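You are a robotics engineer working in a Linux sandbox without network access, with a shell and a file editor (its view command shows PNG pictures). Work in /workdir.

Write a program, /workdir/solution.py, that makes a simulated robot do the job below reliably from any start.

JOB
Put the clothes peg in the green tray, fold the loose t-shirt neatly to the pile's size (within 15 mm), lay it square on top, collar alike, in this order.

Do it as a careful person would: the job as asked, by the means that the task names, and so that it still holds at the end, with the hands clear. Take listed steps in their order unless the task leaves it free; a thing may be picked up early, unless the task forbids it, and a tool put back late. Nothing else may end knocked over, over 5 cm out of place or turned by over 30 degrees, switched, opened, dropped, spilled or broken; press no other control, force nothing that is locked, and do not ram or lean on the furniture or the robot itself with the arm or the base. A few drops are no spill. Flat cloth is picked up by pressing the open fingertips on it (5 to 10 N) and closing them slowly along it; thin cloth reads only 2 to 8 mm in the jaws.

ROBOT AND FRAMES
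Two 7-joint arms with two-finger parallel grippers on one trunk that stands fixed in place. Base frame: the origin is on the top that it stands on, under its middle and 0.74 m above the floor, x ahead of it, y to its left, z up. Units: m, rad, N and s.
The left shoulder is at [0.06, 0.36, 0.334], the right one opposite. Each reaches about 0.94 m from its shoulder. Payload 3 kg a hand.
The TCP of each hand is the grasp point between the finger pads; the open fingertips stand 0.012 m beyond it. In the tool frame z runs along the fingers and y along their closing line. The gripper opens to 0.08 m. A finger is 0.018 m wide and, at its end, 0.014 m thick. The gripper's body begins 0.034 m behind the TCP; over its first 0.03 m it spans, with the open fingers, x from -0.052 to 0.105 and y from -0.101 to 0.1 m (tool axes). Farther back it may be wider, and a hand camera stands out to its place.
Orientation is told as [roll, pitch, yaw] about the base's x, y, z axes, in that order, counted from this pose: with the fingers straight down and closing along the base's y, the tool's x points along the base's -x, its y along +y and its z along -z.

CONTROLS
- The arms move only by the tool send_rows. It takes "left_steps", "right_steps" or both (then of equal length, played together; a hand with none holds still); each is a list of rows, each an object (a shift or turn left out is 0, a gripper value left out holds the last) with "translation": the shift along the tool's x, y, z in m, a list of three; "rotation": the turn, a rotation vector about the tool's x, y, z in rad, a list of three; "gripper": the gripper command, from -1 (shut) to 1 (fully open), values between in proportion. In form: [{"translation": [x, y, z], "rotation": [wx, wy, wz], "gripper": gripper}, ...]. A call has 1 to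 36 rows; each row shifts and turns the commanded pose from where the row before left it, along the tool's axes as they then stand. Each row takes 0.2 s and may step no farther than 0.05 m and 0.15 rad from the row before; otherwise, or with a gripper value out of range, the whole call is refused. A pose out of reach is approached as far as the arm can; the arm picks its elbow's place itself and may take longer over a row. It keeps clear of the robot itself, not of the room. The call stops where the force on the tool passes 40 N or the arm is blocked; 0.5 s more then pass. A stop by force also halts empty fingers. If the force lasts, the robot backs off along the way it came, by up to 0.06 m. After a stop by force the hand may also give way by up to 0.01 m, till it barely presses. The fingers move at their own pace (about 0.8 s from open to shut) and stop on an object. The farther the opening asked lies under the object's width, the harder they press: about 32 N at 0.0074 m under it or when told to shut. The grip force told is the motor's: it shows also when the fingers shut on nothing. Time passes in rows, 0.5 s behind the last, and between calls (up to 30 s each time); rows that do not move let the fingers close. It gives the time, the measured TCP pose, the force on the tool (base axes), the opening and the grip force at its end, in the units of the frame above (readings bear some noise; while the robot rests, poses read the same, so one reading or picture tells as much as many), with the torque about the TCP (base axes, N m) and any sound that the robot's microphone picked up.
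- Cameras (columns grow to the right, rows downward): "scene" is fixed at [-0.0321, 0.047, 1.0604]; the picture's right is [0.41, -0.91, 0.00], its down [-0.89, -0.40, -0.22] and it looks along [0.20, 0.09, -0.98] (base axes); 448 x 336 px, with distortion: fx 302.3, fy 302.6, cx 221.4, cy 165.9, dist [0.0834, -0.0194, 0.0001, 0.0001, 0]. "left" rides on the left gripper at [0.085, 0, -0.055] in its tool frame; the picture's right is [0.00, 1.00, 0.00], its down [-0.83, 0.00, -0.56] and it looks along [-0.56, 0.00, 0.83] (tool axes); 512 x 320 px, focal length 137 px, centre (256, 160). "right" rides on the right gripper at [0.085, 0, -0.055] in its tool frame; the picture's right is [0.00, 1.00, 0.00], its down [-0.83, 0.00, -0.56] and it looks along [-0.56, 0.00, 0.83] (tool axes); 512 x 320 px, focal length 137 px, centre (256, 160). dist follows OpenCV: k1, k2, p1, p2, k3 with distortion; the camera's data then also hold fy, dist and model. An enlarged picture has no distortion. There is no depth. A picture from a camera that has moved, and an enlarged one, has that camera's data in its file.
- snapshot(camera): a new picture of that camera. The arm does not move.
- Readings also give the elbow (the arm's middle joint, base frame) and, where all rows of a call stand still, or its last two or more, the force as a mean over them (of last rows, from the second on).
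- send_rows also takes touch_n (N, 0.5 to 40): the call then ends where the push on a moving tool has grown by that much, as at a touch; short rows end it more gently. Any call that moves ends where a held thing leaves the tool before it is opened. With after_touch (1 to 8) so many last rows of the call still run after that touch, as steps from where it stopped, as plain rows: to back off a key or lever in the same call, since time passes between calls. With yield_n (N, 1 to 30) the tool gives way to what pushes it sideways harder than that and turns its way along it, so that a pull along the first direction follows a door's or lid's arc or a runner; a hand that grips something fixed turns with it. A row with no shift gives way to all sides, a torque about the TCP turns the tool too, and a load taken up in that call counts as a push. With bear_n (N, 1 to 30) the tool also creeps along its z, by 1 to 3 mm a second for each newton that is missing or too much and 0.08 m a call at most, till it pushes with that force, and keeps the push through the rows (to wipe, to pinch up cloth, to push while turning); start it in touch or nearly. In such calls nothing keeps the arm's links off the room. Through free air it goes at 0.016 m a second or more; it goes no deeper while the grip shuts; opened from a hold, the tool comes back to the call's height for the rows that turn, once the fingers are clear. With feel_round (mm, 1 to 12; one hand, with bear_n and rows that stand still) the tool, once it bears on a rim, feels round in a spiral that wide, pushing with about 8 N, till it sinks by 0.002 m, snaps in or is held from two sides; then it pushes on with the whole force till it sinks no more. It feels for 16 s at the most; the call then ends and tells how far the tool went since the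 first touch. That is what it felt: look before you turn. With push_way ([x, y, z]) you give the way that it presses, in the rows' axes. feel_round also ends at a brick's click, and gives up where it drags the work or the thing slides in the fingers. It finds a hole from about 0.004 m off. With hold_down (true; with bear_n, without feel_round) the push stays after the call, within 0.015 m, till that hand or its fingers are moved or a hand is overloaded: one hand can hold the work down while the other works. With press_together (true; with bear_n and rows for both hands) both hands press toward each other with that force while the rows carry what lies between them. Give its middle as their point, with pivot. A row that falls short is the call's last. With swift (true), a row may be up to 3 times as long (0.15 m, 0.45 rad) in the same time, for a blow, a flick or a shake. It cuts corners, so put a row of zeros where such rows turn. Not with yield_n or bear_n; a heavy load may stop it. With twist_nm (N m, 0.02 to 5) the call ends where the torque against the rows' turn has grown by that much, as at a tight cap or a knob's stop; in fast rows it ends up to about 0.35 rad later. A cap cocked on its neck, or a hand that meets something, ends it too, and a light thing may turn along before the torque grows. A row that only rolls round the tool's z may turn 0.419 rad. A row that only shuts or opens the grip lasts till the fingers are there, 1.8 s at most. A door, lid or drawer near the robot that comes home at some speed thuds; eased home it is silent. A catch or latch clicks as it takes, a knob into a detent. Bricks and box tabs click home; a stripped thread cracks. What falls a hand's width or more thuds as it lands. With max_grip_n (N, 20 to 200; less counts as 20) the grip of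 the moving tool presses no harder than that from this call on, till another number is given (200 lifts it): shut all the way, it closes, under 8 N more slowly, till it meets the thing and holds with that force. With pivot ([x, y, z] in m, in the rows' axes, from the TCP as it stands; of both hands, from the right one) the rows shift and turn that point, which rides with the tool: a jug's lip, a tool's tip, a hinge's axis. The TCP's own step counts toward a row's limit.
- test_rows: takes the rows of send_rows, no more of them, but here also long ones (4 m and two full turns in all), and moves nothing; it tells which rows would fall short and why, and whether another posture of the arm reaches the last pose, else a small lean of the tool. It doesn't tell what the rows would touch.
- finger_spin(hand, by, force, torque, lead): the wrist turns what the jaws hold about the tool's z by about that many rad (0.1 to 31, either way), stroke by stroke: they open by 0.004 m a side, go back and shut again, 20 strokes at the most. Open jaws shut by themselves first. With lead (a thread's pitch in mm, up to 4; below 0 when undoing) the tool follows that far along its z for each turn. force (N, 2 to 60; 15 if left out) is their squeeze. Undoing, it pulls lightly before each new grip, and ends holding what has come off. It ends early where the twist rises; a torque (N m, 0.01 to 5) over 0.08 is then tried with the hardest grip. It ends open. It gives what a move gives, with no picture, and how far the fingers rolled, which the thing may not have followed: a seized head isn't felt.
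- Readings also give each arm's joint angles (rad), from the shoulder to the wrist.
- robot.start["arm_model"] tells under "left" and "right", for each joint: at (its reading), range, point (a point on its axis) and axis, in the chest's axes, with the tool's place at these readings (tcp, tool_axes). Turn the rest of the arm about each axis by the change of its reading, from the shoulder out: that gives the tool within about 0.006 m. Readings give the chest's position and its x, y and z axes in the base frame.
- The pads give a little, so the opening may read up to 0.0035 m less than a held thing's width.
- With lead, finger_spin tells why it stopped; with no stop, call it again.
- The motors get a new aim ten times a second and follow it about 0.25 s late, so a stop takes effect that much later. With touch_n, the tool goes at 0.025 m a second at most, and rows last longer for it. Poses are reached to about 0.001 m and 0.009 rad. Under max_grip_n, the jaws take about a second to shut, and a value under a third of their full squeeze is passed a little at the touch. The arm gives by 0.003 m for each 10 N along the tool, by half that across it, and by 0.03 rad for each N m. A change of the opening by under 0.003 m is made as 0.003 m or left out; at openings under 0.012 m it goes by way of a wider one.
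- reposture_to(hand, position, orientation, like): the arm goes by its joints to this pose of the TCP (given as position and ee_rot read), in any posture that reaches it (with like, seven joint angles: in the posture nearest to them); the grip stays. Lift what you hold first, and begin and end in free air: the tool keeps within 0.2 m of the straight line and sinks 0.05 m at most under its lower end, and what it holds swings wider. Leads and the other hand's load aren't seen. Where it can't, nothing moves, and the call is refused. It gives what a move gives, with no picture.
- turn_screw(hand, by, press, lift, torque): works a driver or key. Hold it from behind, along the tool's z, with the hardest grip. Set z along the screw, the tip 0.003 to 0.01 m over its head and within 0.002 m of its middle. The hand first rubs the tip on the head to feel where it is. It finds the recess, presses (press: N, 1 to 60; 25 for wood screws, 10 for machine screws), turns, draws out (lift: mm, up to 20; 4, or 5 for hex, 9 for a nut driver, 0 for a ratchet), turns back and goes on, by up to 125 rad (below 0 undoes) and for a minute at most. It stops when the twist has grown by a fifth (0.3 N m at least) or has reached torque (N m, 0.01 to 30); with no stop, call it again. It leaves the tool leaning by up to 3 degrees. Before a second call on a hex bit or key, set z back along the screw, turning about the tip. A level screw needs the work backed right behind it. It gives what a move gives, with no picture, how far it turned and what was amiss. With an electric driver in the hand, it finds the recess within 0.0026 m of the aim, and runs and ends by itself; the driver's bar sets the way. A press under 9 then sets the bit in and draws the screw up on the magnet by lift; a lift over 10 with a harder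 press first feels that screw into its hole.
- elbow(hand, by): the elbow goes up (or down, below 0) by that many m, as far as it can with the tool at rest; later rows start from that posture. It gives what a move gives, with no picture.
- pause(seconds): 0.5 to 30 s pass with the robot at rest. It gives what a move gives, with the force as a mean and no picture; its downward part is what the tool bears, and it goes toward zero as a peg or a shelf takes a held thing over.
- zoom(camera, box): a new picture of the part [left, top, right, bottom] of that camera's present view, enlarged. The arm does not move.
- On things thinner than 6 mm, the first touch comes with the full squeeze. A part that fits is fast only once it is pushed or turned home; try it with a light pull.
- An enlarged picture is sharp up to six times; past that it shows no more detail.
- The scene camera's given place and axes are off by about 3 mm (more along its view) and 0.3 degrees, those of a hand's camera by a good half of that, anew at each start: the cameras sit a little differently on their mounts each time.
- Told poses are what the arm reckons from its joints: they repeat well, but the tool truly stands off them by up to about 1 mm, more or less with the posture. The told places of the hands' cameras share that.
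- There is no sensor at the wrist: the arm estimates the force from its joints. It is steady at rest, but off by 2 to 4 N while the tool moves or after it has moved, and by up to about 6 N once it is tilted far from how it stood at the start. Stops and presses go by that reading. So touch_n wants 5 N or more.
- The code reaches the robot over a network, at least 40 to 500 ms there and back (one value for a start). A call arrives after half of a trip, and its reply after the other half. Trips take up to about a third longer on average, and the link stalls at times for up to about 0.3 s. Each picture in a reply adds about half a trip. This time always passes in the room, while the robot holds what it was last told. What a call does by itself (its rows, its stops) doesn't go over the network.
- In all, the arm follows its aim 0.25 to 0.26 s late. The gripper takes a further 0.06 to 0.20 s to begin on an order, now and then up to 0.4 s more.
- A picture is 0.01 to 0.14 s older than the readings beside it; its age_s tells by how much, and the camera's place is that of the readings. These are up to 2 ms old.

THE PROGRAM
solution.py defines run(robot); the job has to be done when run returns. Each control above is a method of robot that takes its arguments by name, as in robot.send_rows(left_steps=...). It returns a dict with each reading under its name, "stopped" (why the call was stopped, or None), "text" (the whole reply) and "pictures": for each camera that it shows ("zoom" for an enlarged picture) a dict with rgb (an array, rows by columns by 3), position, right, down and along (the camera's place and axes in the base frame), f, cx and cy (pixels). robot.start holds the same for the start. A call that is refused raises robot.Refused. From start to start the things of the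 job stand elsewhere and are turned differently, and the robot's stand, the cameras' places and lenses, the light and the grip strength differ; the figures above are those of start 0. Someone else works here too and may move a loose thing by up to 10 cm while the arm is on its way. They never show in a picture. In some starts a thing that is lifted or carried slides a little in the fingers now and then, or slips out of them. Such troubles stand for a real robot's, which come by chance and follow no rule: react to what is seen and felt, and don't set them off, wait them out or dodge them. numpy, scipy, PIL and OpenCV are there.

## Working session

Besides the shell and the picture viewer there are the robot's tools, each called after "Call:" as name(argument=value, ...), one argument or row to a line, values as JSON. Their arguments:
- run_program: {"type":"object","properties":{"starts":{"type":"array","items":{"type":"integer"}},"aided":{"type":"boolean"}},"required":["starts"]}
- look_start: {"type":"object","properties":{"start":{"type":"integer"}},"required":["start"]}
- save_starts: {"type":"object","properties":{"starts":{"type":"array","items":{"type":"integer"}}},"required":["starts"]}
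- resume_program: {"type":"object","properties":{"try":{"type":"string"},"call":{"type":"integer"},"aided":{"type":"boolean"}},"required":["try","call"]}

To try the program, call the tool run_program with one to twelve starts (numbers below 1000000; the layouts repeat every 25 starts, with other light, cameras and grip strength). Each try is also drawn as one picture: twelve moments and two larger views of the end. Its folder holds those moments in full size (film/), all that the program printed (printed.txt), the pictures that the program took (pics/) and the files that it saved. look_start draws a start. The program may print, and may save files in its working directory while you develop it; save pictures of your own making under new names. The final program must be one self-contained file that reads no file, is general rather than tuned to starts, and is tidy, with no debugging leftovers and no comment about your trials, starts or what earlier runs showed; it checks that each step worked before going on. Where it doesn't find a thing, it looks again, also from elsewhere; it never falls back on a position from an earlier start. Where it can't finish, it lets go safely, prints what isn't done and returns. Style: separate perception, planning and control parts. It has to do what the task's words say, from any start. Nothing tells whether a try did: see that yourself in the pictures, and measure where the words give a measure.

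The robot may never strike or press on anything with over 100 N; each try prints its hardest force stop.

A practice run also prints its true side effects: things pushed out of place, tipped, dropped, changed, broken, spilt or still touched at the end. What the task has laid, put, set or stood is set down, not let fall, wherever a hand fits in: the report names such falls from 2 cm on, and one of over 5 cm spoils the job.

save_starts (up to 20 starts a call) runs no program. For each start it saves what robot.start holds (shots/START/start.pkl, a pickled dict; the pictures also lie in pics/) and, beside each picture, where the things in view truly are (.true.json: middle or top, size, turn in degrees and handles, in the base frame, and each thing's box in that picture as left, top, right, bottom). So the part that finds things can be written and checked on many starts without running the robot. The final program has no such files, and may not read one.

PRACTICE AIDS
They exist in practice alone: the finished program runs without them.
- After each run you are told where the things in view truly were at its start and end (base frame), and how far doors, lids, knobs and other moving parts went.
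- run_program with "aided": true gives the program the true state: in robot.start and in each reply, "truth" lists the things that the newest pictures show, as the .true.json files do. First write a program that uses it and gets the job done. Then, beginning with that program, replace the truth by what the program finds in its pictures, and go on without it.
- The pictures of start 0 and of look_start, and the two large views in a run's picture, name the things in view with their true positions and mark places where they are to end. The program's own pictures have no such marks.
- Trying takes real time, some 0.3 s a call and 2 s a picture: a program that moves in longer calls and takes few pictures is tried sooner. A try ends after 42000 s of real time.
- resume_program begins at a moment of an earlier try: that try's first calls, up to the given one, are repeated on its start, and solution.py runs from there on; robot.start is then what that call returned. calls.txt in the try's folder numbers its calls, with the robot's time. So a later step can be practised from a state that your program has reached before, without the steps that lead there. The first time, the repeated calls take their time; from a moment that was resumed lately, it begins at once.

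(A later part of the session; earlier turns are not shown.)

```bash
cd /workdir; cat src/10_geom.py src/20_see.py src/30_cloth.py
```

```text
import collections
import functools
import heapq
import itertools
import math

import cv2
import numpy as np
from scipy import ndimage, optimize
from scipy.spatial.transform import Rotation

cv2.setNumThreads(1)

HANDS = ("left", "right")
OTHER = {"left": "right", "right": "left"}
SHOULDER = {"left": np.array([0.06, 0.36]), "right": np.array([0.06, -0.36])}
FINGERS_DOWN = np.diag([-1.0, 1.0, -1.0])
FULL_OPENING = 0.08


class Trouble(Exception):
    """A step did not work out; the message says which."""


class NoRoom(Trouble):
    """A step could not be planned; nothing was touched."""


# ================================================================ geometry

def unit(v):
    v = np.asarray(v, float)
    return v / np.maximum(np.linalg.norm(v, axis=-1, keepdims=True), 1e-9)


def heading(v):
    v = np.asarray(v)
    return np.arctan2(v[..., 1], v[..., 0])


def direction(angle):
    return np.stack([np.cos(angle), np.sin(angle)], -1)


def left_of(v):
    return np.asarray(v)[..., ::-1] * [-1, 1]


def wrap(angle, period=2 * math.pi):
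    return (angle + period / 2) % period - period / 2


def dist(a, b):
    return np.linalg.norm(np.asarray(a, float) - b, axis=-1)


def turn_2d(angle):
    c, s = math.cos(angle), math.sin(angle)
    return np.array([[c, -s], [s, c]])


def pose(xy, z, yaw, pitch=0.0, roll=0.0):
    """A hand's pose: x, y, z, roll, pitch, yaw."""
    return np.array([xy[0], xy[1], z, roll, pitch, yaw], float)


def raised(hand_pose, z):
    return np.r_[hand_pose[:2], z, hand_pose[3:]]


def tool_axes(angles):
    angles = np.asarray(angles, float)
    turns = Rotation.from_euler("xyz", angles.reshape(-1, 3)).as_matrix()
    return turns.reshape(angles.shape + (3,)) @ FINGERS_DOWN


class Box:
    """A rectangle on the table: centre, heading of its first axis, size along both axes, height."""

    def __init__(self, centre, angle, size, height=0.0):
        self.centre, self.angle = np.array(centre, float), float(angle)
        self.size, self.height = np.array(size, float), height

    def local(self, points):
        return (np.asarray(points) - self.centre) @ turn_2d(self.angle)

    def world(self, points):
        return np.asarray(points) @ turn_2d(self.angle).T + self.centre

    def corners(self):
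        return self.world(np.array([[1, 1], [-1, 1], [-1, -1], [1, -1]]) * self.size / 2)

    def gap(self, points):
        """Distance from the outline, below 0 inside."""
        over = np.abs(self.local(points)) - self.size / 2
        return np.linalg.norm(np.maximum(over, 0), axis=-1) + np.minimum(over.max(-1), 0)


# ================================================================ perception: pictures

CLOTH_WARMTH = 0.25
WORK_AREA = Box((0.25, 0.0), 0.0, (0.5, 0.7))


def project(picture, points):
    """Columns and rows at which points show in a picture, and whether they do."""
    ray = points - np.asarray(picture["position"])
    depth = np.maximum(ray @ picture["along"], 1e-6)
    x, y = ray @ picture["right"] / depth, ray @ picture["down"] / depth
    valid = np.ones(x.shape, bool)
    if picture.get("dist") is not None:
        k1, k2, p1, p2, k3 = picture["dist"]
        r2 = x * x + y * y
        valid, radial = r2 < 2, 1 + r2 * (k1 + r2 * (k2 + r2 * k3))
        x, y = x * radial + 2 * p1 * x * y + p2 * (r2 + 2 * x * x), y * radial + p1 * (r2 + 2 * y * y) + 2 * p2 * x * y
    column, row = picture["cx"] + picture["f"] * x, picture["cy"] + picture.get("fy", picture["f"]) * y
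    rows, columns = picture["rgb"].shape[:2]
    valid &= (column > 1) & (column < columns - 2) & (row > 1) & (row < rows - 2)
    return np.where(valid, column, -9).astype("f4"), np.where(valid, row, -9).astype("f4"), valid


def window(picture, spot, radius):
    """The part of a picture that shows a round area of the table, as left, top, right and bottom; or None."""
    rim = spot + radius * direction(np.linspace(0, 2 * math.pi, 60))[:, None] * np.linspace(0, 1, 12)[:, None]
    columns, rows, valid = project(picture, np.insert(rim, 2, 0.0, axis=-1))
    if valid.sum() < 100:
        return None
    return [int(columns[valid].min()), int(rows[valid].min()), int(columns[valid].max()) + 1, int(rows[valid].max()) + 1]


def disc(radius):
    return cv2.getStructuringElement(cv2.MORPH_ELLIPSE, (2 * round(radius) + 1,) * 2)


class TopView:
    """A picture redrawn as seen from straight above, true to scale at one height, with the table's colour as white."""

    def __init__(self, picture, area, z=0.0, step=0.002):
        self.area, self.step = area, step
        self.local = np.stack(np.meshgrid(*[np.arange(-s / 2, s / 2, step) for s in area.size], indexing="ij"), -1)
        self.points = area.world(self.local)
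        columns, rows, self.seen = project(picture, np.insert(self.points, 2, z, axis=-1))
        rgb = cv2.remap(np.asarray(picture["rgb"], "f4"), columns, rows, cv2.INTER_LINEAR) + 4
        pale = self.seen & (rgb.min(-1) > 0.55 * rgb.max(-1)) & (rgb.max(-1) > 70)
        near = pale & (WORK_AREA.gap(self.points) < 0.1)
        sample = near if near.sum() > 200 else pale
        self.tint = rgb / (np.median(rgb[sample], 0) if sample.any() else 180)
        red, green, blue = np.moveaxis(self.tint, -1, 0)
        self.brightness = self.tint.mean(-1)
        self.warmth = np.where(self.seen, (red - blue) / (red + blue), 0)
        self.greenness = np.where(self.seen, (green - np.maximum(red, blue)) / (green + red), 0)

    def opened(self, mask, radius):
        return cv2.morphologyEx(mask.astype("u1"), cv2.MORPH_OPEN, disc(radius / self.step)) > 0

    def closed(self, mask, radius):
        return cv2.morphologyEx(mask.astype("u1"), cv2.MORPH_CLOSE, disc(radius / self.step)) > 0

    def grown(self, mask, radius):
        return cv2.dilate(mask.astype("u1"), disc(radius / self.step)) > 0

    def blobs(self, mask, least_area):
        """The connected parts of a mask with their holes filled, the largest first."""
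        labels, count = ndimage.label(ndimage.binary_fill_holes(mask))
        areas = np.bincount(labels.ravel(), minlength=count + 1) * self.step ** 2
        return [labels == i for i in np.argsort(-areas) if i and areas[i] >= least_area]

    def outline(self, mask):
        contours = cv2.findContours(mask.astype("u1"), cv2.RETR_EXTERNAL, cv2.CHAIN_APPROX_NONE)[0]
        columns, rows = max(contours, key=len)[:, 0].T
        return self.points[rows, columns]


def box_around(points, angle=None, height=0.0):
    """The smallest box round points, with the long side first unless the heading of its first axis is given."""
    if angle is None:
        _, size, degrees = cv2.minAreaRect(np.asarray(points, "f4"))
        angle = math.radians(degrees + (90 if size[1] > size[0] else 0))
    local = points @ turn_2d(angle)
    low, high = local.min(0), local.max(0)
    return Box(turn_2d(angle) @ (low + high) / 2, angle, high - low, height)


def long_axis(points):
    return float(heading(np.linalg.eigh(np.cov(points.T))[1][:, 1]))


# ================================================================ perception: the table and the things on it

PEG_SIZE, PEG_HEIGHT, TRAY_HEIGHT, PILE_HEIGHT, UNKNOWN_HEIGHT = (0.074, 0.011), 0.017, 0.028, 0.042, 0.15


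class Survey:
    """Many pictures laid over each other on the plane of the table."""

    def __init__(self, pictures):
        self.views = [TopView(picture, Box((0.3, 0.0), 0.0, (1.9, 2.3)), 0.0, 0.005) for picture in pictures]
        self.grid, self.points = self.views[0], self.views[0].points
        for view, picture in zip(self.views, pictures):
            view.seen &= dist(view.points, picture["position"][:2]) < 2.4 * picture["position"][2]
        self.count = sum(view.seen.astype(int) for view in self.views)

    def share(self, test):
        """For each point, the share of the pictures showing it in which it passes a test."""
        return sum((test(view) & view.seen).astype(int) for view in self.views) / np.maximum(self.count, 1)

    def table(self):
        """The box whose sides lie on long, straight steps from bright to dark. It holds the robot's feet."""
        slope = 0
        for view in self.views:
            level = ndimage.gaussian_filter(np.log(view.brightness), 1.0)
            steps = np.stack(np.gradient(level), -1) * ~view.grown(~view.seen, 0.025)[..., None]
            slope = slope + steps / np.maximum(np.linalg.norm(steps, axis=-1, keepdims=True), 0.03)
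        slope = slope / np.sqrt(np.maximum(self.count, 1))[..., None]
        strong = np.linalg.norm(slope, axis=-1) > 0.3
        points, slope, feet = self.points[strong], slope[strong], np.array([POST_FOOT, *SHOULDER.values()])

        def edge(angle, keep=True, beyond=0.04):
            out = direction(angle)
            inwards = np.clip(-slope @ out, 0, None) * (np.abs(slope @ left_of(out)) < 0.4 * np.abs(slope @ out)) * keep
            votes, at = np.histogram(points @ out, np.arange((feet @ out).max() + beyond, 1.6, 0.002), weights=inwards)
            votes = ndimage.gaussian_filter1d(votes, 2.0)
            return votes.max(), at[votes.argmax()] + 0.001

        angles, within = np.radians(np.arange(0, 90, 0.5)), [True] * 4
        for _ in range(3):
            around = lambda angle: [edge(angle + i * math.pi / 2, within[i - 1] & within[i - 3]) for i in range(4)]
            angle = max(angles, key=lambda angle: sum(votes for votes, _ in around(angle)))
            reach = np.array([at for _, at in around(angle)])
            within = [points @ direction(angle + i * math.pi / 2) < reach[i] for i in range(4)]
            angles = angle + np.radians(np.linspace(-0.6, 0.6, 9))
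        return Box(turn_2d(angle) @ (reach[:2] - reach[2:]) / 2, angle, reach[:2] + reach[2:])

    def tray_spot(self, table):
        green = (self.share(lambda view: view.greenness > 0.1) > 0.5) & (table.gap(self.points) < 0)
        blobs = self.grid.blobs(self.grid.opened(green, 0.02), 0.004)
        return self.points[blobs[0]].mean(0) if blobs else None

    def cloth_spots(self, table):
        """The middles of the two broadest patches of cloth."""
        cloth = (self.share(lambda view: view.warmth > CLOTH_WARMTH) >= 0.5) & (table.gap(self.points) < 0.02)
        depth = ndimage.distance_transform_edt(ndimage.binary_fill_holes(cloth)) * self.grid.step
        spots = []
        while len(spots) < 2 and depth.max() > 0.04:
            spots.append(self.points[np.unravel_index(depth.argmax(), depth.shape)])
            depth[dist(self.points, spots[-1]) < 0.15] = 0
        return spots

    def other_things(self, table, known):
        """Boxes round whatever else stands on the table, told by marks that show there from every side."""
        def marked(view):
            detail = np.abs(view.tint - ndimage.gaussian_filter(view.tint, (2, 2, 0))).max(-1)
            return view.closed((detail > 0.1) & (table.gap(view.points) < -0.015), 0.035)

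        things = (self.share(marked) > 0.7) & (self.count > 1)
        for centre, radius in [(POST_FOOT, 0.2), *[(base, 0.2) for base in SHOULDER.values()], *known]:
            things &= dist(self.points, centre) > radius
        boxes = [box_around(self.points[blob], table.angle, UNKNOWN_HEIGHT)
                 for blob in self.grid.blobs(self.grid.opened(things, 0.015), 0.004)]
        return [Box(box.centre, box.angle, box.size + 0.03, box.height) for box in boxes]


def around(spot, size, angle=0.0):
    return Box(spot, angle, (size, size))


def nearest_blob(view, blobs, spot):
    return min(blobs, key=lambda blob: dist(view.points[blob].mean(0), spot), default=None)


def find_tray(picture, spot):
    view = TopView(picture, around(spot, 0.4), TRAY_HEIGHT)
    blob = nearest_blob(view, view.blobs(view.opened(view.closed(view.greenness > 0.06, 0.008), 0.006), 0.007), spot)
    if blob is None or (view.grown(blob, 0.004) & ~view.seen).any():
        return None
    return box_around(view.points[blob], height=TRAY_HEIGHT)


def find_pile(picture, spot, height=PILE_HEIGHT):
    """The box round a folded shirt, its first axis toward the collar, and the share of the box that the shirt fills."""
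    view = TopView(picture, around(spot, 0.5), height - PILE_HEIGHT / 2, 0.001)
    cloth = ndimage.binary_fill_holes(view.warmth > CLOTH_WARMTH)
    depth = ndimage.distance_transform_edt(cloth) * view.step
    core = nearest_blob(view, view.blobs(depth > 0.055, 1e-4), spot)
    if core is None:
        return None, 0.0
    blob = cloth & (ndimage.distance_transform_edt(~core) * view.step < 0.09)
    blob = view.blobs(view.opened(blob, 0.008), 0)[0]
    if (view.grown(blob, 0.003) & ~view.seen).any():
        return None, 0.0
    points = view.points[blob]
    box = box_around(points, height=height)
    for _ in range(2):
        along, across = box.local(view.outline(blob)).T
        sides = [(np.abs(along) < 0.35 * box.size[0]) & (sign * across > 0) for sign in (1, -1)]
        slope = np.mean([np.polyfit(along[side], across[side], 1)[0] for side in sides])
        box = box_around(points, box.angle + slope, height)
    along = box.local(points)[:, 0]
    if along[np.abs(along) > box.size[0] / 2 - 0.02].mean() > 0:
        box.angle = wrap(box.angle + math.pi)
    return box, len(points) * view.step ** 2 / box.size.prod()


def find_peg(picture, area, allowed, z=0.0):
    """The peg as a tan bar in an area, among the points allowed; None if there is no such bar."""
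    view = TopView(picture, area, z + 0.8 * PEG_HEIGHT)
    cloth = view.grown(sum(view.blobs(view.warmth > CLOTH_WARMTH + 0.13, 0.002), ~view.seen), 0.006)
    tan = np.clip(view.warmth, 0, 0.25) * (view.brightness > 0.3) * (view.greenness < 0.03)
    free, offsets = (~cloth).astype("f4"), np.stack(np.mgrid[-25:26, -25:26], -1) * view.step
    mean = lambda kernel: (cv2.filter2D(tan.astype("f4") * free, -1, kernel.astype("f4"))
                           / np.maximum(cv2.filter2D(free, -1, kernel.astype("f4")), 0.6 * kernel.sum()))
    angles, scores = np.radians(np.arange(0, 180, 7.5)), []
    for angle in angles:
        along, across = np.moveaxis(offsets @ turn_2d(angle), -1, 0)
        inside = [mean((np.abs(across) < 0.004) & (np.abs(along - at) < 0.015)) for at in (-0.015, 0.015)]
        beside = [mean((np.abs(across - at) < 0.004) & (np.abs(along) < 0.03)) for at in (-0.017, 0.017)]
        scores.append(np.minimum(*inside) - np.maximum(*beside))
    scores = np.array(scores) * (view.seen & ~cloth & allowed(view.points))
    turn, *at = np.unravel_index(scores.argmax(), scores.shape)
    if scores.max() < 0.11:
        return None
    rough = Box(view.points[tuple(at)], area.angle + angles[turn], (PEG_SIZE[0] + 0.03, PEG_SIZE[1] + 0.012))
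    points = view.points[(rough.gap(view.points) < 0) & ~cloth & (tan > tan[tuple(at)] - 0.5 * scores.max())]
    return Box(points.mean(0), long_axis(points), PEG_SIZE, PEG_HEIGHT) if len(points) > 40 else None


# ================================================================ perception: the loose shirt

BODY_WIDTH, SHIRT_LENGTH, LARGEST_FOLD = 0.318, 0.43, (0.231, 0.189)
Corner = collections.namedtuple("Corner", "point inward angle")


def hidden_by(box, view, picture, z):
    """The part of a top view at height z that a box covers in the picture."""
    eye = np.asarray(picture["position"])
    corners = np.vstack([eye[:2] + (box.corners() - eye[:2]) * (eye[2] - z) / (eye[2] - h) for h in (0, box.height)])
    cells = (view.area.local(corners) + view.area.size / 2) / view.step
    mask = np.zeros(view.seen.shape, "u1")
    return cv2.fillConvexPoly(mask, cv2.convexHull(cells[:, ::-1].round().astype("i4")), 1) > 0


def find_cloth(picture, spot, room, z=0.004):
    """The largest patch of cloth on the table that is not the pile, or None."""
    view = TopView(picture, around(spot, 0.96), z)
    hidden = view.grown(hidden_by(room.pile, view, picture, z) | hidden_by(room.tray, view, picture, z), 0.008)
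    plain = (view.warmth > CLOTH_WARMTH) & ~hidden & (room.table.gap(view.points) < 0.012)
    blobs = view.blobs(view.opened(view.closed(plain, 0.004), 0.003), 0.004)
    return Cloth(view, blobs[0], plain) if blobs else None


class Cloth:
    """The outline of a patch of cloth, running anticlockwise, and what can be told from it."""

    def __init__(self, view, mask, plain):
        self.area, self.step = view.area, view.step
        self.outline = ndimage.gaussian_filter1d(view.outline(mask), 1.0, axis=0, mode="wrap")
        self.centre, self.size = view.points[mask].mean(0), mask.sum() * view.step ** 2
        if (left_of(self.outline - self.centre) * np.roll(self.outline - self.centre, -1, 0)).sum() < 0:
            self.outline = self.outline[::-1]
        self.whole = not (view.grown(mask, 0.006) & ~view.seen).any()
        self.shows_print = (view.opened(mask & ~plain, 0.004).sum() * view.step ** 2) > 3e-4
        self.depths = (ndimage.distance_transform_edt(mask) - ndimage.distance_transform_edt(~mask)).astype("f4") * view.step

    def depth(self, points):
        """How far points lie inside the outline; below 0 outside."""
        cells = (self.area.local(points) + self.area.size / 2) / self.step
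        return ndimage.map_coordinates(self.depths, cells.reshape(-1, 2).T, order=1, mode="nearest").reshape(cells.shape[:-1])

    def farthest(self, way):
        return self.outline[np.argmax(self.outline @ way)]

    def corners(self, widest=2.45):
        span = round(0.03 / self.step)
        before, after = (np.roll(self.outline, shift, 0) - self.outline for shift in (span, -span))
        angles = (heading(before) - heading(after)) % (2 * math.pi)
        sharpest = (angles == ndimage.minimum_filter1d(angles, span + 1, mode="wrap")) & (angles < widest)
        return [Corner(self.outline[i], direction(heading(after[i]) + angles[i] / 2), angles[i]) for i in np.flatnonzero(sharpest)]

    def hem(self):
        """The two corners between which a straight edge of the body's width runs, with straight sides; or None."""
        slants, lengths = np.linspace(-0.35, 0.35, 15), np.linspace(0.02, 0.17, 10)
        found = []
        for a, b in itertools.permutations([corner.point for corner in self.corners()], 2):
            if not 0.75 < dist(a, b) / BODY_WIDTH < 1.1:
                continue
            sides = direction(heading(b - a) + math.pi / 2 + slants)[:, None] * lengths[:, None]
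            misfits = [np.abs(self.depth(end + sides)).mean(-1) + 0.006 * np.abs(slants) for end in (a, b)]
            inner = self.depth((a + b) / 2 + 0.09 * unit(left_of(b - a)))
            misfit = (np.abs(self.depth(np.linspace(a, b, 20))).mean() + sum(m.min() for m in misfits) / 2
                      + 0.01 * abs(slants[misfits[0].argmin()] - slants[misfits[1].argmin()])
                      + 0.1 * abs(dist(a, b) - BODY_WIDTH))
            along, across = Box((a + b) / 2, heading(b - a) + math.pi / 2, (0, 0)).local(self.outline).T
            if inner > 0.05 and misfit < 0.025 and self.size > 0.088 and along.max() > 0.28 and np.ptp(across) > 0.35:
                found.append((misfit, a, b))
        return min(found, key=lambda option: option[0])[1:] if found else None


class Shape:
    """An outline measured along an axis that runs from the hem toward the collar; across is to its left."""

    def __init__(self, outline, origin, angle):
        self.outline, self.frame = outline, Box(origin, angle, (0, 0))
        self.along, self.across = self.frame.local(outline).T

    def at(self, along, across):
        return self.frame.world([along, across])

    def edge(self, side, low, high):
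        """Where one long edge lies across the axis, at even steps between two places along it."""
        near = np.abs(self.along - np.linspace(low, high, 9)[:, None]) < 0.004
        return side * np.where(near, side * self.across, 0).max(1)

    def middle(self, low, high):
        return (self.edge(1, low, high) + self.edge(-1, low, high)) / 2

    def width(self, low, high):
        return self.edge(1, low, high) - self.edge(-1, low, high)

    def end(self, side, low, high):
        """Where one end lies along the axis, at even steps between two places across it."""
        near = np.abs(self.across - np.linspace(low, high, 9)[:, None]) < 0.004
        return side * np.where(near, side * self.along, -1).max(1)

    def neck(self, side=1):
        """The middle between the two tips of the collar at one end, along and across."""
        tips = [np.argmax(np.where(np.abs(self.across - 0.055 * sign) < 0.04,
                                   side * self.along + 0.2 * sign * self.across, -1)) for sign in (1, -1)]
        return self.along[tips].mean(), self.across[tips].mean()

    def centred(self, low, high):
        """The same cloth, measured along the middle between its long edges and from its near end on."""
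        slope, offset = np.polyfit(np.linspace(low, high, 9), self.middle(low, high), 1)
        turned = Shape(self.outline, self.at(0, offset), self.frame.angle + math.atan(slope))
        return Shape(self.outline, turned.at(np.median(turned.end(-1, -0.07, 0.07)), 0), turned.frame.angle)


def spread_shape(cloth, hem):
    shape = Shape(cloth.outline, (hem[0] + hem[1]) / 2, heading(hem[1] - hem[0]) + math.pi / 2).centred(0.03, 0.21)
    along, across = shape.neck()
    return Shape(cloth.outline, shape.frame.centre, shape.frame.angle + np.clip(across / max(along, 0.2), -0.05, 0.05))


def lies_flat(shape, tolerance):
    """Whether the body shows its full width and length, straight, with the shoulders out."""
    length, off_middle = shape.neck()
    sides = [np.abs(side * shape.edge(side, 0.03, 0.2) - BODY_WIDTH / 2).mean() for side in (1, -1)]
    shoulders = [side * shape.edge(side, 0.27, 0.34).mean() for side in (1, -1)]
    return (abs(length - SHIRT_LENGTH) < 1.5 * tolerance and abs(off_middle) < tolerance and max(sides) < tolerance
            and min(shoulders) > BODY_WIDTH / 2 - tolerance)


def strip_fault(strip, width):
    """By how much (m) a shirt with its sides folded in misses the width, straight edges or a collar in the middle."""
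    length, off_middle = strip.neck()
    upper = strip.width(0.22, length - 0.05)
    return max(np.ptp(strip.across) - width, width - 0.004 - upper.mean(), width - 0.012 - upper.min(),
               0.8 * abs(off_middle), 0.5 * abs(length - SHIRT_LENGTH))


def package_fault(package, length, width):
    """By how much (m) a folded shirt is too wide, has its fold askew or has its hem stand out past the collar."""
    return max(np.ptp(package.across) - width - 0.004, 0.7 * np.ptp(package.end(-1, -0.07, 0.07)),
               package.along.max() - length - 0.015)


def stack_fault(picture, pile):
    """By how much (m) the shirt on the pile stands out over its edges or has its print off the middle."""
    view = TopView(picture, around(pile.centre, 0.5, pile.angle), pile.height + 0.014)
    plain = view.warmth > CLOTH_WARMTH
    blob = nearest_blob(view, view.blobs(view.opened(plain, 0.003), 0.01), pile.centre)
    prints = [] if blob is None else view.blobs(view.opened(blob & ~plain, 0.008), 0.0015)
    if not prints:
        return 1.0
    over = (np.abs(view.local[blob]) - pile.size / 2).max()
    return max(over, 0.7 * abs(view.local[prints[0]][:, 1].mean()))


def outer_corners(cloth, shape):
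    """The corners of a laid-out shirt that stand farthest out toward its sleeves."""
    return [max(cloth.corners(2.7), key=lambda corner: shape.frame.local(corner.point) @ [0.45, side]) for side in (1, -1)]


def tail_corner(cloth, drawn):
    """The last tip of cloth that has been drawn out in a direction."""
    tip = cloth.farthest(-drawn)
    corners = [corner for corner in cloth.corners(2.3) if (corner.point - tip) @ drawn < 0.025]
    return min(corners, key=lambda corner: corner.angle * 0.02 + corner.point @ drawn, default=Corner(tip, drawn, math.pi))


def sleeve_tips(cloth, held):
    """For a shirt that was laid down by two points across its body: the deepest corner and the held one far from it."""
    corners = cloth.corners(2.7)
    down = unit(left_of(held[1] - held[0]))
    down = down * np.sign((cloth.centre - held[0]) @ down)
    anchor = max(held, key=lambda point: dist(point, cloth.farthest(down)))
    way = down + 0.8 * unit(sum(held) - 2 * anchor)
    near = min(corners, key=lambda corner: dist(corner.point, anchor) + 0.01 * corner.angle)
    deep = [corner for corner in corners if (corner.point - anchor) @ down > 0.12] or corners
    return near, max(deep, key=lambda corner: corner.point @ way - 0.02 * corner.angle)
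```

```bash
cd /workdir; cat src/60_control.py
```

```text
# ================================================================ control

CLEAR_HEIGHT = 0.2


class Hands:
    """Moves the two arms; every move is rehearsed first and checked afterwards."""

    def __init__(self, robot, planner):
        self.robot, self.planner, self.reading = robot, planner, robot.start
        self.told_shut = dict.fromkeys(HANDS, False)

    def call(self, control, **arguments):
        reply = getattr(self.robot, control)(**arguments)
        if "left_position" in reply:
            self.reading = reply
        return reply

    def send(self, rows, **options):
        for hand in rows:
            if "gripper" in rows[hand][-1]:
                self.told_shut[hand] = rows[hand][-1]["gripper"] == -1
        return self.call("send_rows", **{hand + "_steps": rows[hand] for hand in rows}, **options)

    def joints(self, hands=HANDS):
        return {hand: np.array(self.reading[hand + "_joint angles"]) for hand in hands}

    def pose(self, hand):
        now = np.r_[self.reading[hand + "_position"], self.reading[hand + "_ee_rot"]]
        now[5] = self.planner.arms[hand].yaw_of(self.joints()[hand], now[5])
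        return now

    def opening(self, hand):
        return self.reading[hand + "_gripper_width"]

    def force(self, hand):
        return np.array(self.reading[hand + "_force"])

    def holds(self, hand):
        return self.told_shut[hand] and self.opening(hand) > 0.0007

    def play(self, paths, step=0.045, opening=None, **options):
        """Sends rows through the waypoints. Returns whether the hands got to the last one."""
        paths = {hand: np.vstack([self.pose(hand), path]) for hand, path in paths.items()}
        counts, rows = steps_needed(paths.values(), step, 0.105), {}
        grip = {} if opening is None else {"gripper": 2 * opening / FULL_OPENING - 1}
        tracks = {hand: cut(path, counts) for hand, path in paths.items()}
        for hand, track in tracks.items():
            axes = tool_axes(track[:, 3:])
            shifts = np.einsum("nji,nj->ni", axes[:-1], np.diff(track[:, :3], axis=0))
            turns = Rotation.from_matrix(axes[:-1].swapaxes(1, 2) @ axes[1:]).as_rotvec()
            rows[hand] = [{"translation": s.tolist(), "rotation": t.tolist(), **grip} for s, t in zip(shifts, turns)]
        for first in range(0, counts.sum(), 36):
            last = min(first + 36, counts.sum())
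            reply = self.send({hand: rows[hand][first:last] for hand in rows}, **options)
            if reply["stopped"] or any(dist(self.pose(hand)[:3], tracks[hand][last, :3]) > 0.012 for hand in rows):
                return False
        return True

    def move(self, paths, slack, least=-0.02, **options):
        """Like play, after bending the hands' angles so that the arms stay clear."""
        paths = {hand: [self.pose(hand), *path] for hand, path in paths.items()}
        route, spare = self.planner.route(self.joints(), paths, [RIGID, *slack])
        if spare < least:
            raise NoRoom("there is no room for the arms to make a move")
        return self.play({hand: path[1:] for hand, path in route.items()}, **options)

    def set_opening(self, hands, opening):
        self.send(dict.fromkeys(hands, [{"gripper": 2 * opening / FULL_OPENING - 1}]))

    def reposture(self, hand, posture):
        goal = self.planner.arms[hand].pose_at(posture)
        try:
            self.call("reposture_to", hand=hand, position=goal[:3].tolist(), orientation=wrap(goal[3:]).tolist(),
                      like=posture.tolist())
        except self.robot.Refused:
            return False
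        return np.abs(self.joints()[hand] - posture).max() < 0.5 and dist(self.pose(hand)[:3], goal[:3]) < 0.02

    def swing(self, hand, posture):
        """Takes one arm to a posture by its joints or, where the robot finds that too narrow, by rows along that way."""
        if self.reposture(hand, posture):
            return True
        path = self.planner.swing_path(hand, self.joints()[hand], posture)
        track = cut(np.array([[self.pose(hand), *path]]), [2] * len(path))
        spare = self.planner.rehearse(self.joints(), {hand: track})[0]
        return (spare - np.minimum(spare[0] - 0.004, 0)).min() > -0.008 and self.play({hand: path})

    def go_to(self, goals):
        """Brings the arms into the given postures through free air; draws them back first where no way is free."""
        barred, leasts = [], [0.0, -0.004, -0.012, -0.02]
        while leasts and len(barred) < 12:
            swings = self.planner.transit(self.joints(), goals, barred, leasts[0])
            if swings is None:
                del leasts[0]
                for hand in goals:
                    self.draw_back(hand, max(self.pose(hand)[2], 0.28), 0.09)
                continue
            for hand, posture in swings:
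                before = np.concatenate(list(self.joints().values()))
                if not self.swing(hand, posture):
                    barred.append((hand, before, posture))
                    break
            else:
                return
        raise NoRoom("the arms found no free way")

    def draw_back(self, hand, height, wanted):
        path = self.planner.way_out(self.joints(), hand, self.pose(hand), height, wanted)
        path = path[dist(path, self.pose(hand)) > 0.005]
        if len(path):
            self.play({hand: path})

    def rise(self, hands=HANDS):
        for hand in hands:
            if self.pose(hand)[2] < CLEAR_HEIGHT - 0.03:
                self.draw_back(hand, CLEAR_HEIGHT, COMFORT)

    def picture(self, hand, spot, radius):
        """A sharp picture of a round part of the table from where the hand is."""
        wide = self.call("snapshot", camera=hand)["pictures"][hand]
        box = window(wide, spot, radius)
        return self.call("zoom", camera=hand, box=box)["pictures"]["zoom"] if box else wide

    def look(self, spot, radius, holder=None):
        """Brings a free hand over a spot, the other one out of the way unless it is the holder, and takes a picture."""
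        free = [hand for hand in HANDS if hand != holder]
        staying = self.joints([holder] if holder else [])
        hand, posture = self.planner.viewpoint(spot, min(0.03 + 1.45 * radius, 0.48), free, staying)
        self.rise(free)
        self.go_to({**{other: self.planner.park(other, spot, posture[None]) for other in free if other != hand}, hand: posture})
        return self.picture(hand, spot, radius)

    def hover(self, route, idle):
        """Brings the hands to the first waypoints of a route and the idle arms to their postures."""
        self.rise(list(route) + [hand for hand in idle if not self.holds(hand)])
        free = {hand: posture for hand, posture in idle.items() if not self.holds(hand)}
        self.go_to({**free, **{hand: self.planner.arms[hand].posture(path[0]) for hand, path in route.items()}})
        for hand, path in route.items():
            path[:, 5] += 2 * math.pi * round((self.pose(hand)[5] - path[0, 5]) / (2 * math.pi))

    def descend(self, goals, opening, **options):
        return (self.play({hand: [raised(goal, goal[2] + 0.04)] for hand, goal in goals.items()}, opening=opening)
                and self.play({hand: [goal] for hand, goal in goals.items()}, step=0.015, **options))

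    def shut(self, hands):
        """Closes the fingers slowly. Returns the hands that hold nothing."""
        openings = np.linspace(self.opening(hands[0]), 0, 5)[1:]
        rows = [{"translation": [0, 0, 1e-4], "gripper": 2 * opening / FULL_OPENING - 1} for opening in openings]
        self.send(dict.fromkeys(hands, rows + [{"gripper": -1}]))
        return [hand for hand in hands if not self.holds(hand)]

    def pinch(self, route, bite):
        """Presses the open fingertips on the cloth at the route's second waypoints and closes them along it."""
        goals = {hand: raised(path[1], path[1, 2] + tip_rise(path[1, 4])) for hand, path in route.items()}
        if not self.descend(goals, bite):
            raise Trouble("the fingers did not get down to the shirt")
        empty = self.shut(list(goals))
        if empty:
            self.play({hand: [raised(goals[hand], goals[hand][2] + 0.012)] for hand in empty})
            self.set_opening(empty, bite + 0.014)
            self.play({hand: [raised(goals[hand], goals[hand][2] - 0.002)] for hand in empty}, step=0.008)
            if self.shut(empty):
                raise Trouble("the fingers got no hold of the shirt")

    def carry(self, paths, step):
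        if not self.play(paths, step=step) or not all(self.holds(hand) for hand in paths):
            raise Trouble("what was carried did not get to its place")

    def shake(self, hand):
        """Jerks what hangs from a hand up and down, so that it unfurls, and lets it come to rest."""
        down = tool_axes(self.pose(hand)[3:]).T @ [0, 0, -0.07]
        rows = 2 * [{"translation": down.tolist()}, {"translation": (-down).tolist()}] + 4 * [{"translation": [0, 0, 0]}]
        self.send({hand: rows}, swift=True)

    def let_go(self, move, route):
        """Opens a little, slides the fingers off what they held and lifts them to the route's last waypoints."""
        self.set_opening(list(route), move.release)
        if move.wipe.any():
            self.play({hand: [path[-2]] for hand, path in route.items()}, step=0.015)
        self.play({hand: [raised(self.pose(hand), self.pose(hand)[2] + 0.04), path[-1]] for hand, path in route.items()})

    def take(self, moves, **choice):
        """Takes hold of the cloth for one of the moves. Returns that move and its route."""
        move, route, idle = self.planner.choose(moves, **choice)
        self.hover(route, idle)
        self.pinch(route, move.bite)
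        return move, route

    def refit(self, move, route=None):
        """The route of a move whose hold has been taken, fitted to how the arms really stand."""
        paths, slack = move.in_full()
        paths = {hand: np.vstack([self.pose(hand), path[2:]]) for hand, path in (route or paths).items()}
        fits = []
        for freedom in (0.3, 0.5, 0.7) if route else (1.0, 1.0, 1.0):
            if all(spare < 0.002 for _, spare in fits):
                fits.append(self.planner.route(self.joints(), paths, freedom * np.array([RIGID, *slack[2:]])))
        route, spare = max(fits, key=lambda fit: fit[1])
        if spare < -0.02:
            raise NoRoom("there is no room for the arms to make a move")
        return {hand: path[1:] for hand, path in route.items()}

    def lay(self, move, route=None):
        """Goes on with a move whose hold has been taken, and lets go."""
        route = self.refit(move, route)
        self.carry({hand: path[:-2 - move.landing] for hand, path in route.items()}, move.step)
        if move.landing:
            self.call("pause", seconds=0.5)
            self.carry({hand: path[-2 - move.landing:-2] for hand, path in route.items()}, move.step)
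        self.let_go(move, route)

    def handle(self, moves):
        """Makes one of the moves with the cloth from taking hold to letting go. Returns that move."""
        move, route = self.take(moves)
        self.lay(move, route)
        return move

    def drag(self, moves):
        """Bears down lightly with the open fingertips and slides what lies under them."""
        _, route, idle = self.planner.choose(moves)
        self.hover(route, idle)
        (hand, path), = route.items()
        self.descend({hand: raised(path[1], path[1, 2] - 0.004)}, 0.075, touch_n=5)
        now = self.pose(hand)
        self.play({hand: [raised(path[2], now[2])]}, step=0.012, bear_n=4, push_way=(-tool_axes(now[3:])[2]).tolist())
        self.rise()

    def push(self, route, idle):
        self.hover(route, idle)
        if self.descend({hand: path[1] for hand, path in route.items()}, 0.075, touch_n=12):
            self.play({hand: path[2:-2] for hand, path in route.items()}, step=0.02)
        self.rise()

    def set_down(self, spot):
        """Lowers whatever the hands still hold, near a spot if it hangs high, then opens and lifts them."""
        holders = [hand for hand in HANDS if self.holds(hand)]
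        for hand in HANDS:
            if hand not in holders:
                self.set_opening([hand], 0.035)
                self.rise([hand])
        high = [hand for hand in holders if self.pose(hand)[2] > 0.06]
        try:
            if len(high) == 1 and self.pose(high[0])[2] > 0.16:
                hand, now = high[0], self.pose(high[0])
                path = np.array([pose(spot, now[2], now[5]), pose(spot, 0.1, now[5])])
                self.go_to({OTHER[hand]: self.planner.park(OTHER[hand], spot, self.planner.arms[hand].easy_posture(path))})
                self.move({hand: path}, [ALOFT, ALOFT])
            if high:
                self.move({hand: [pose(self.pose(hand)[:2], self.planner.room.level(self.pose(hand)[:2]) + 0.035,
                                       self.pose(hand)[5])] for hand in high}, [LEANING])
        except NoRoom:
            pass
        if holders:
            self.set_opening(holders, 0.035)
        self.rise()
```

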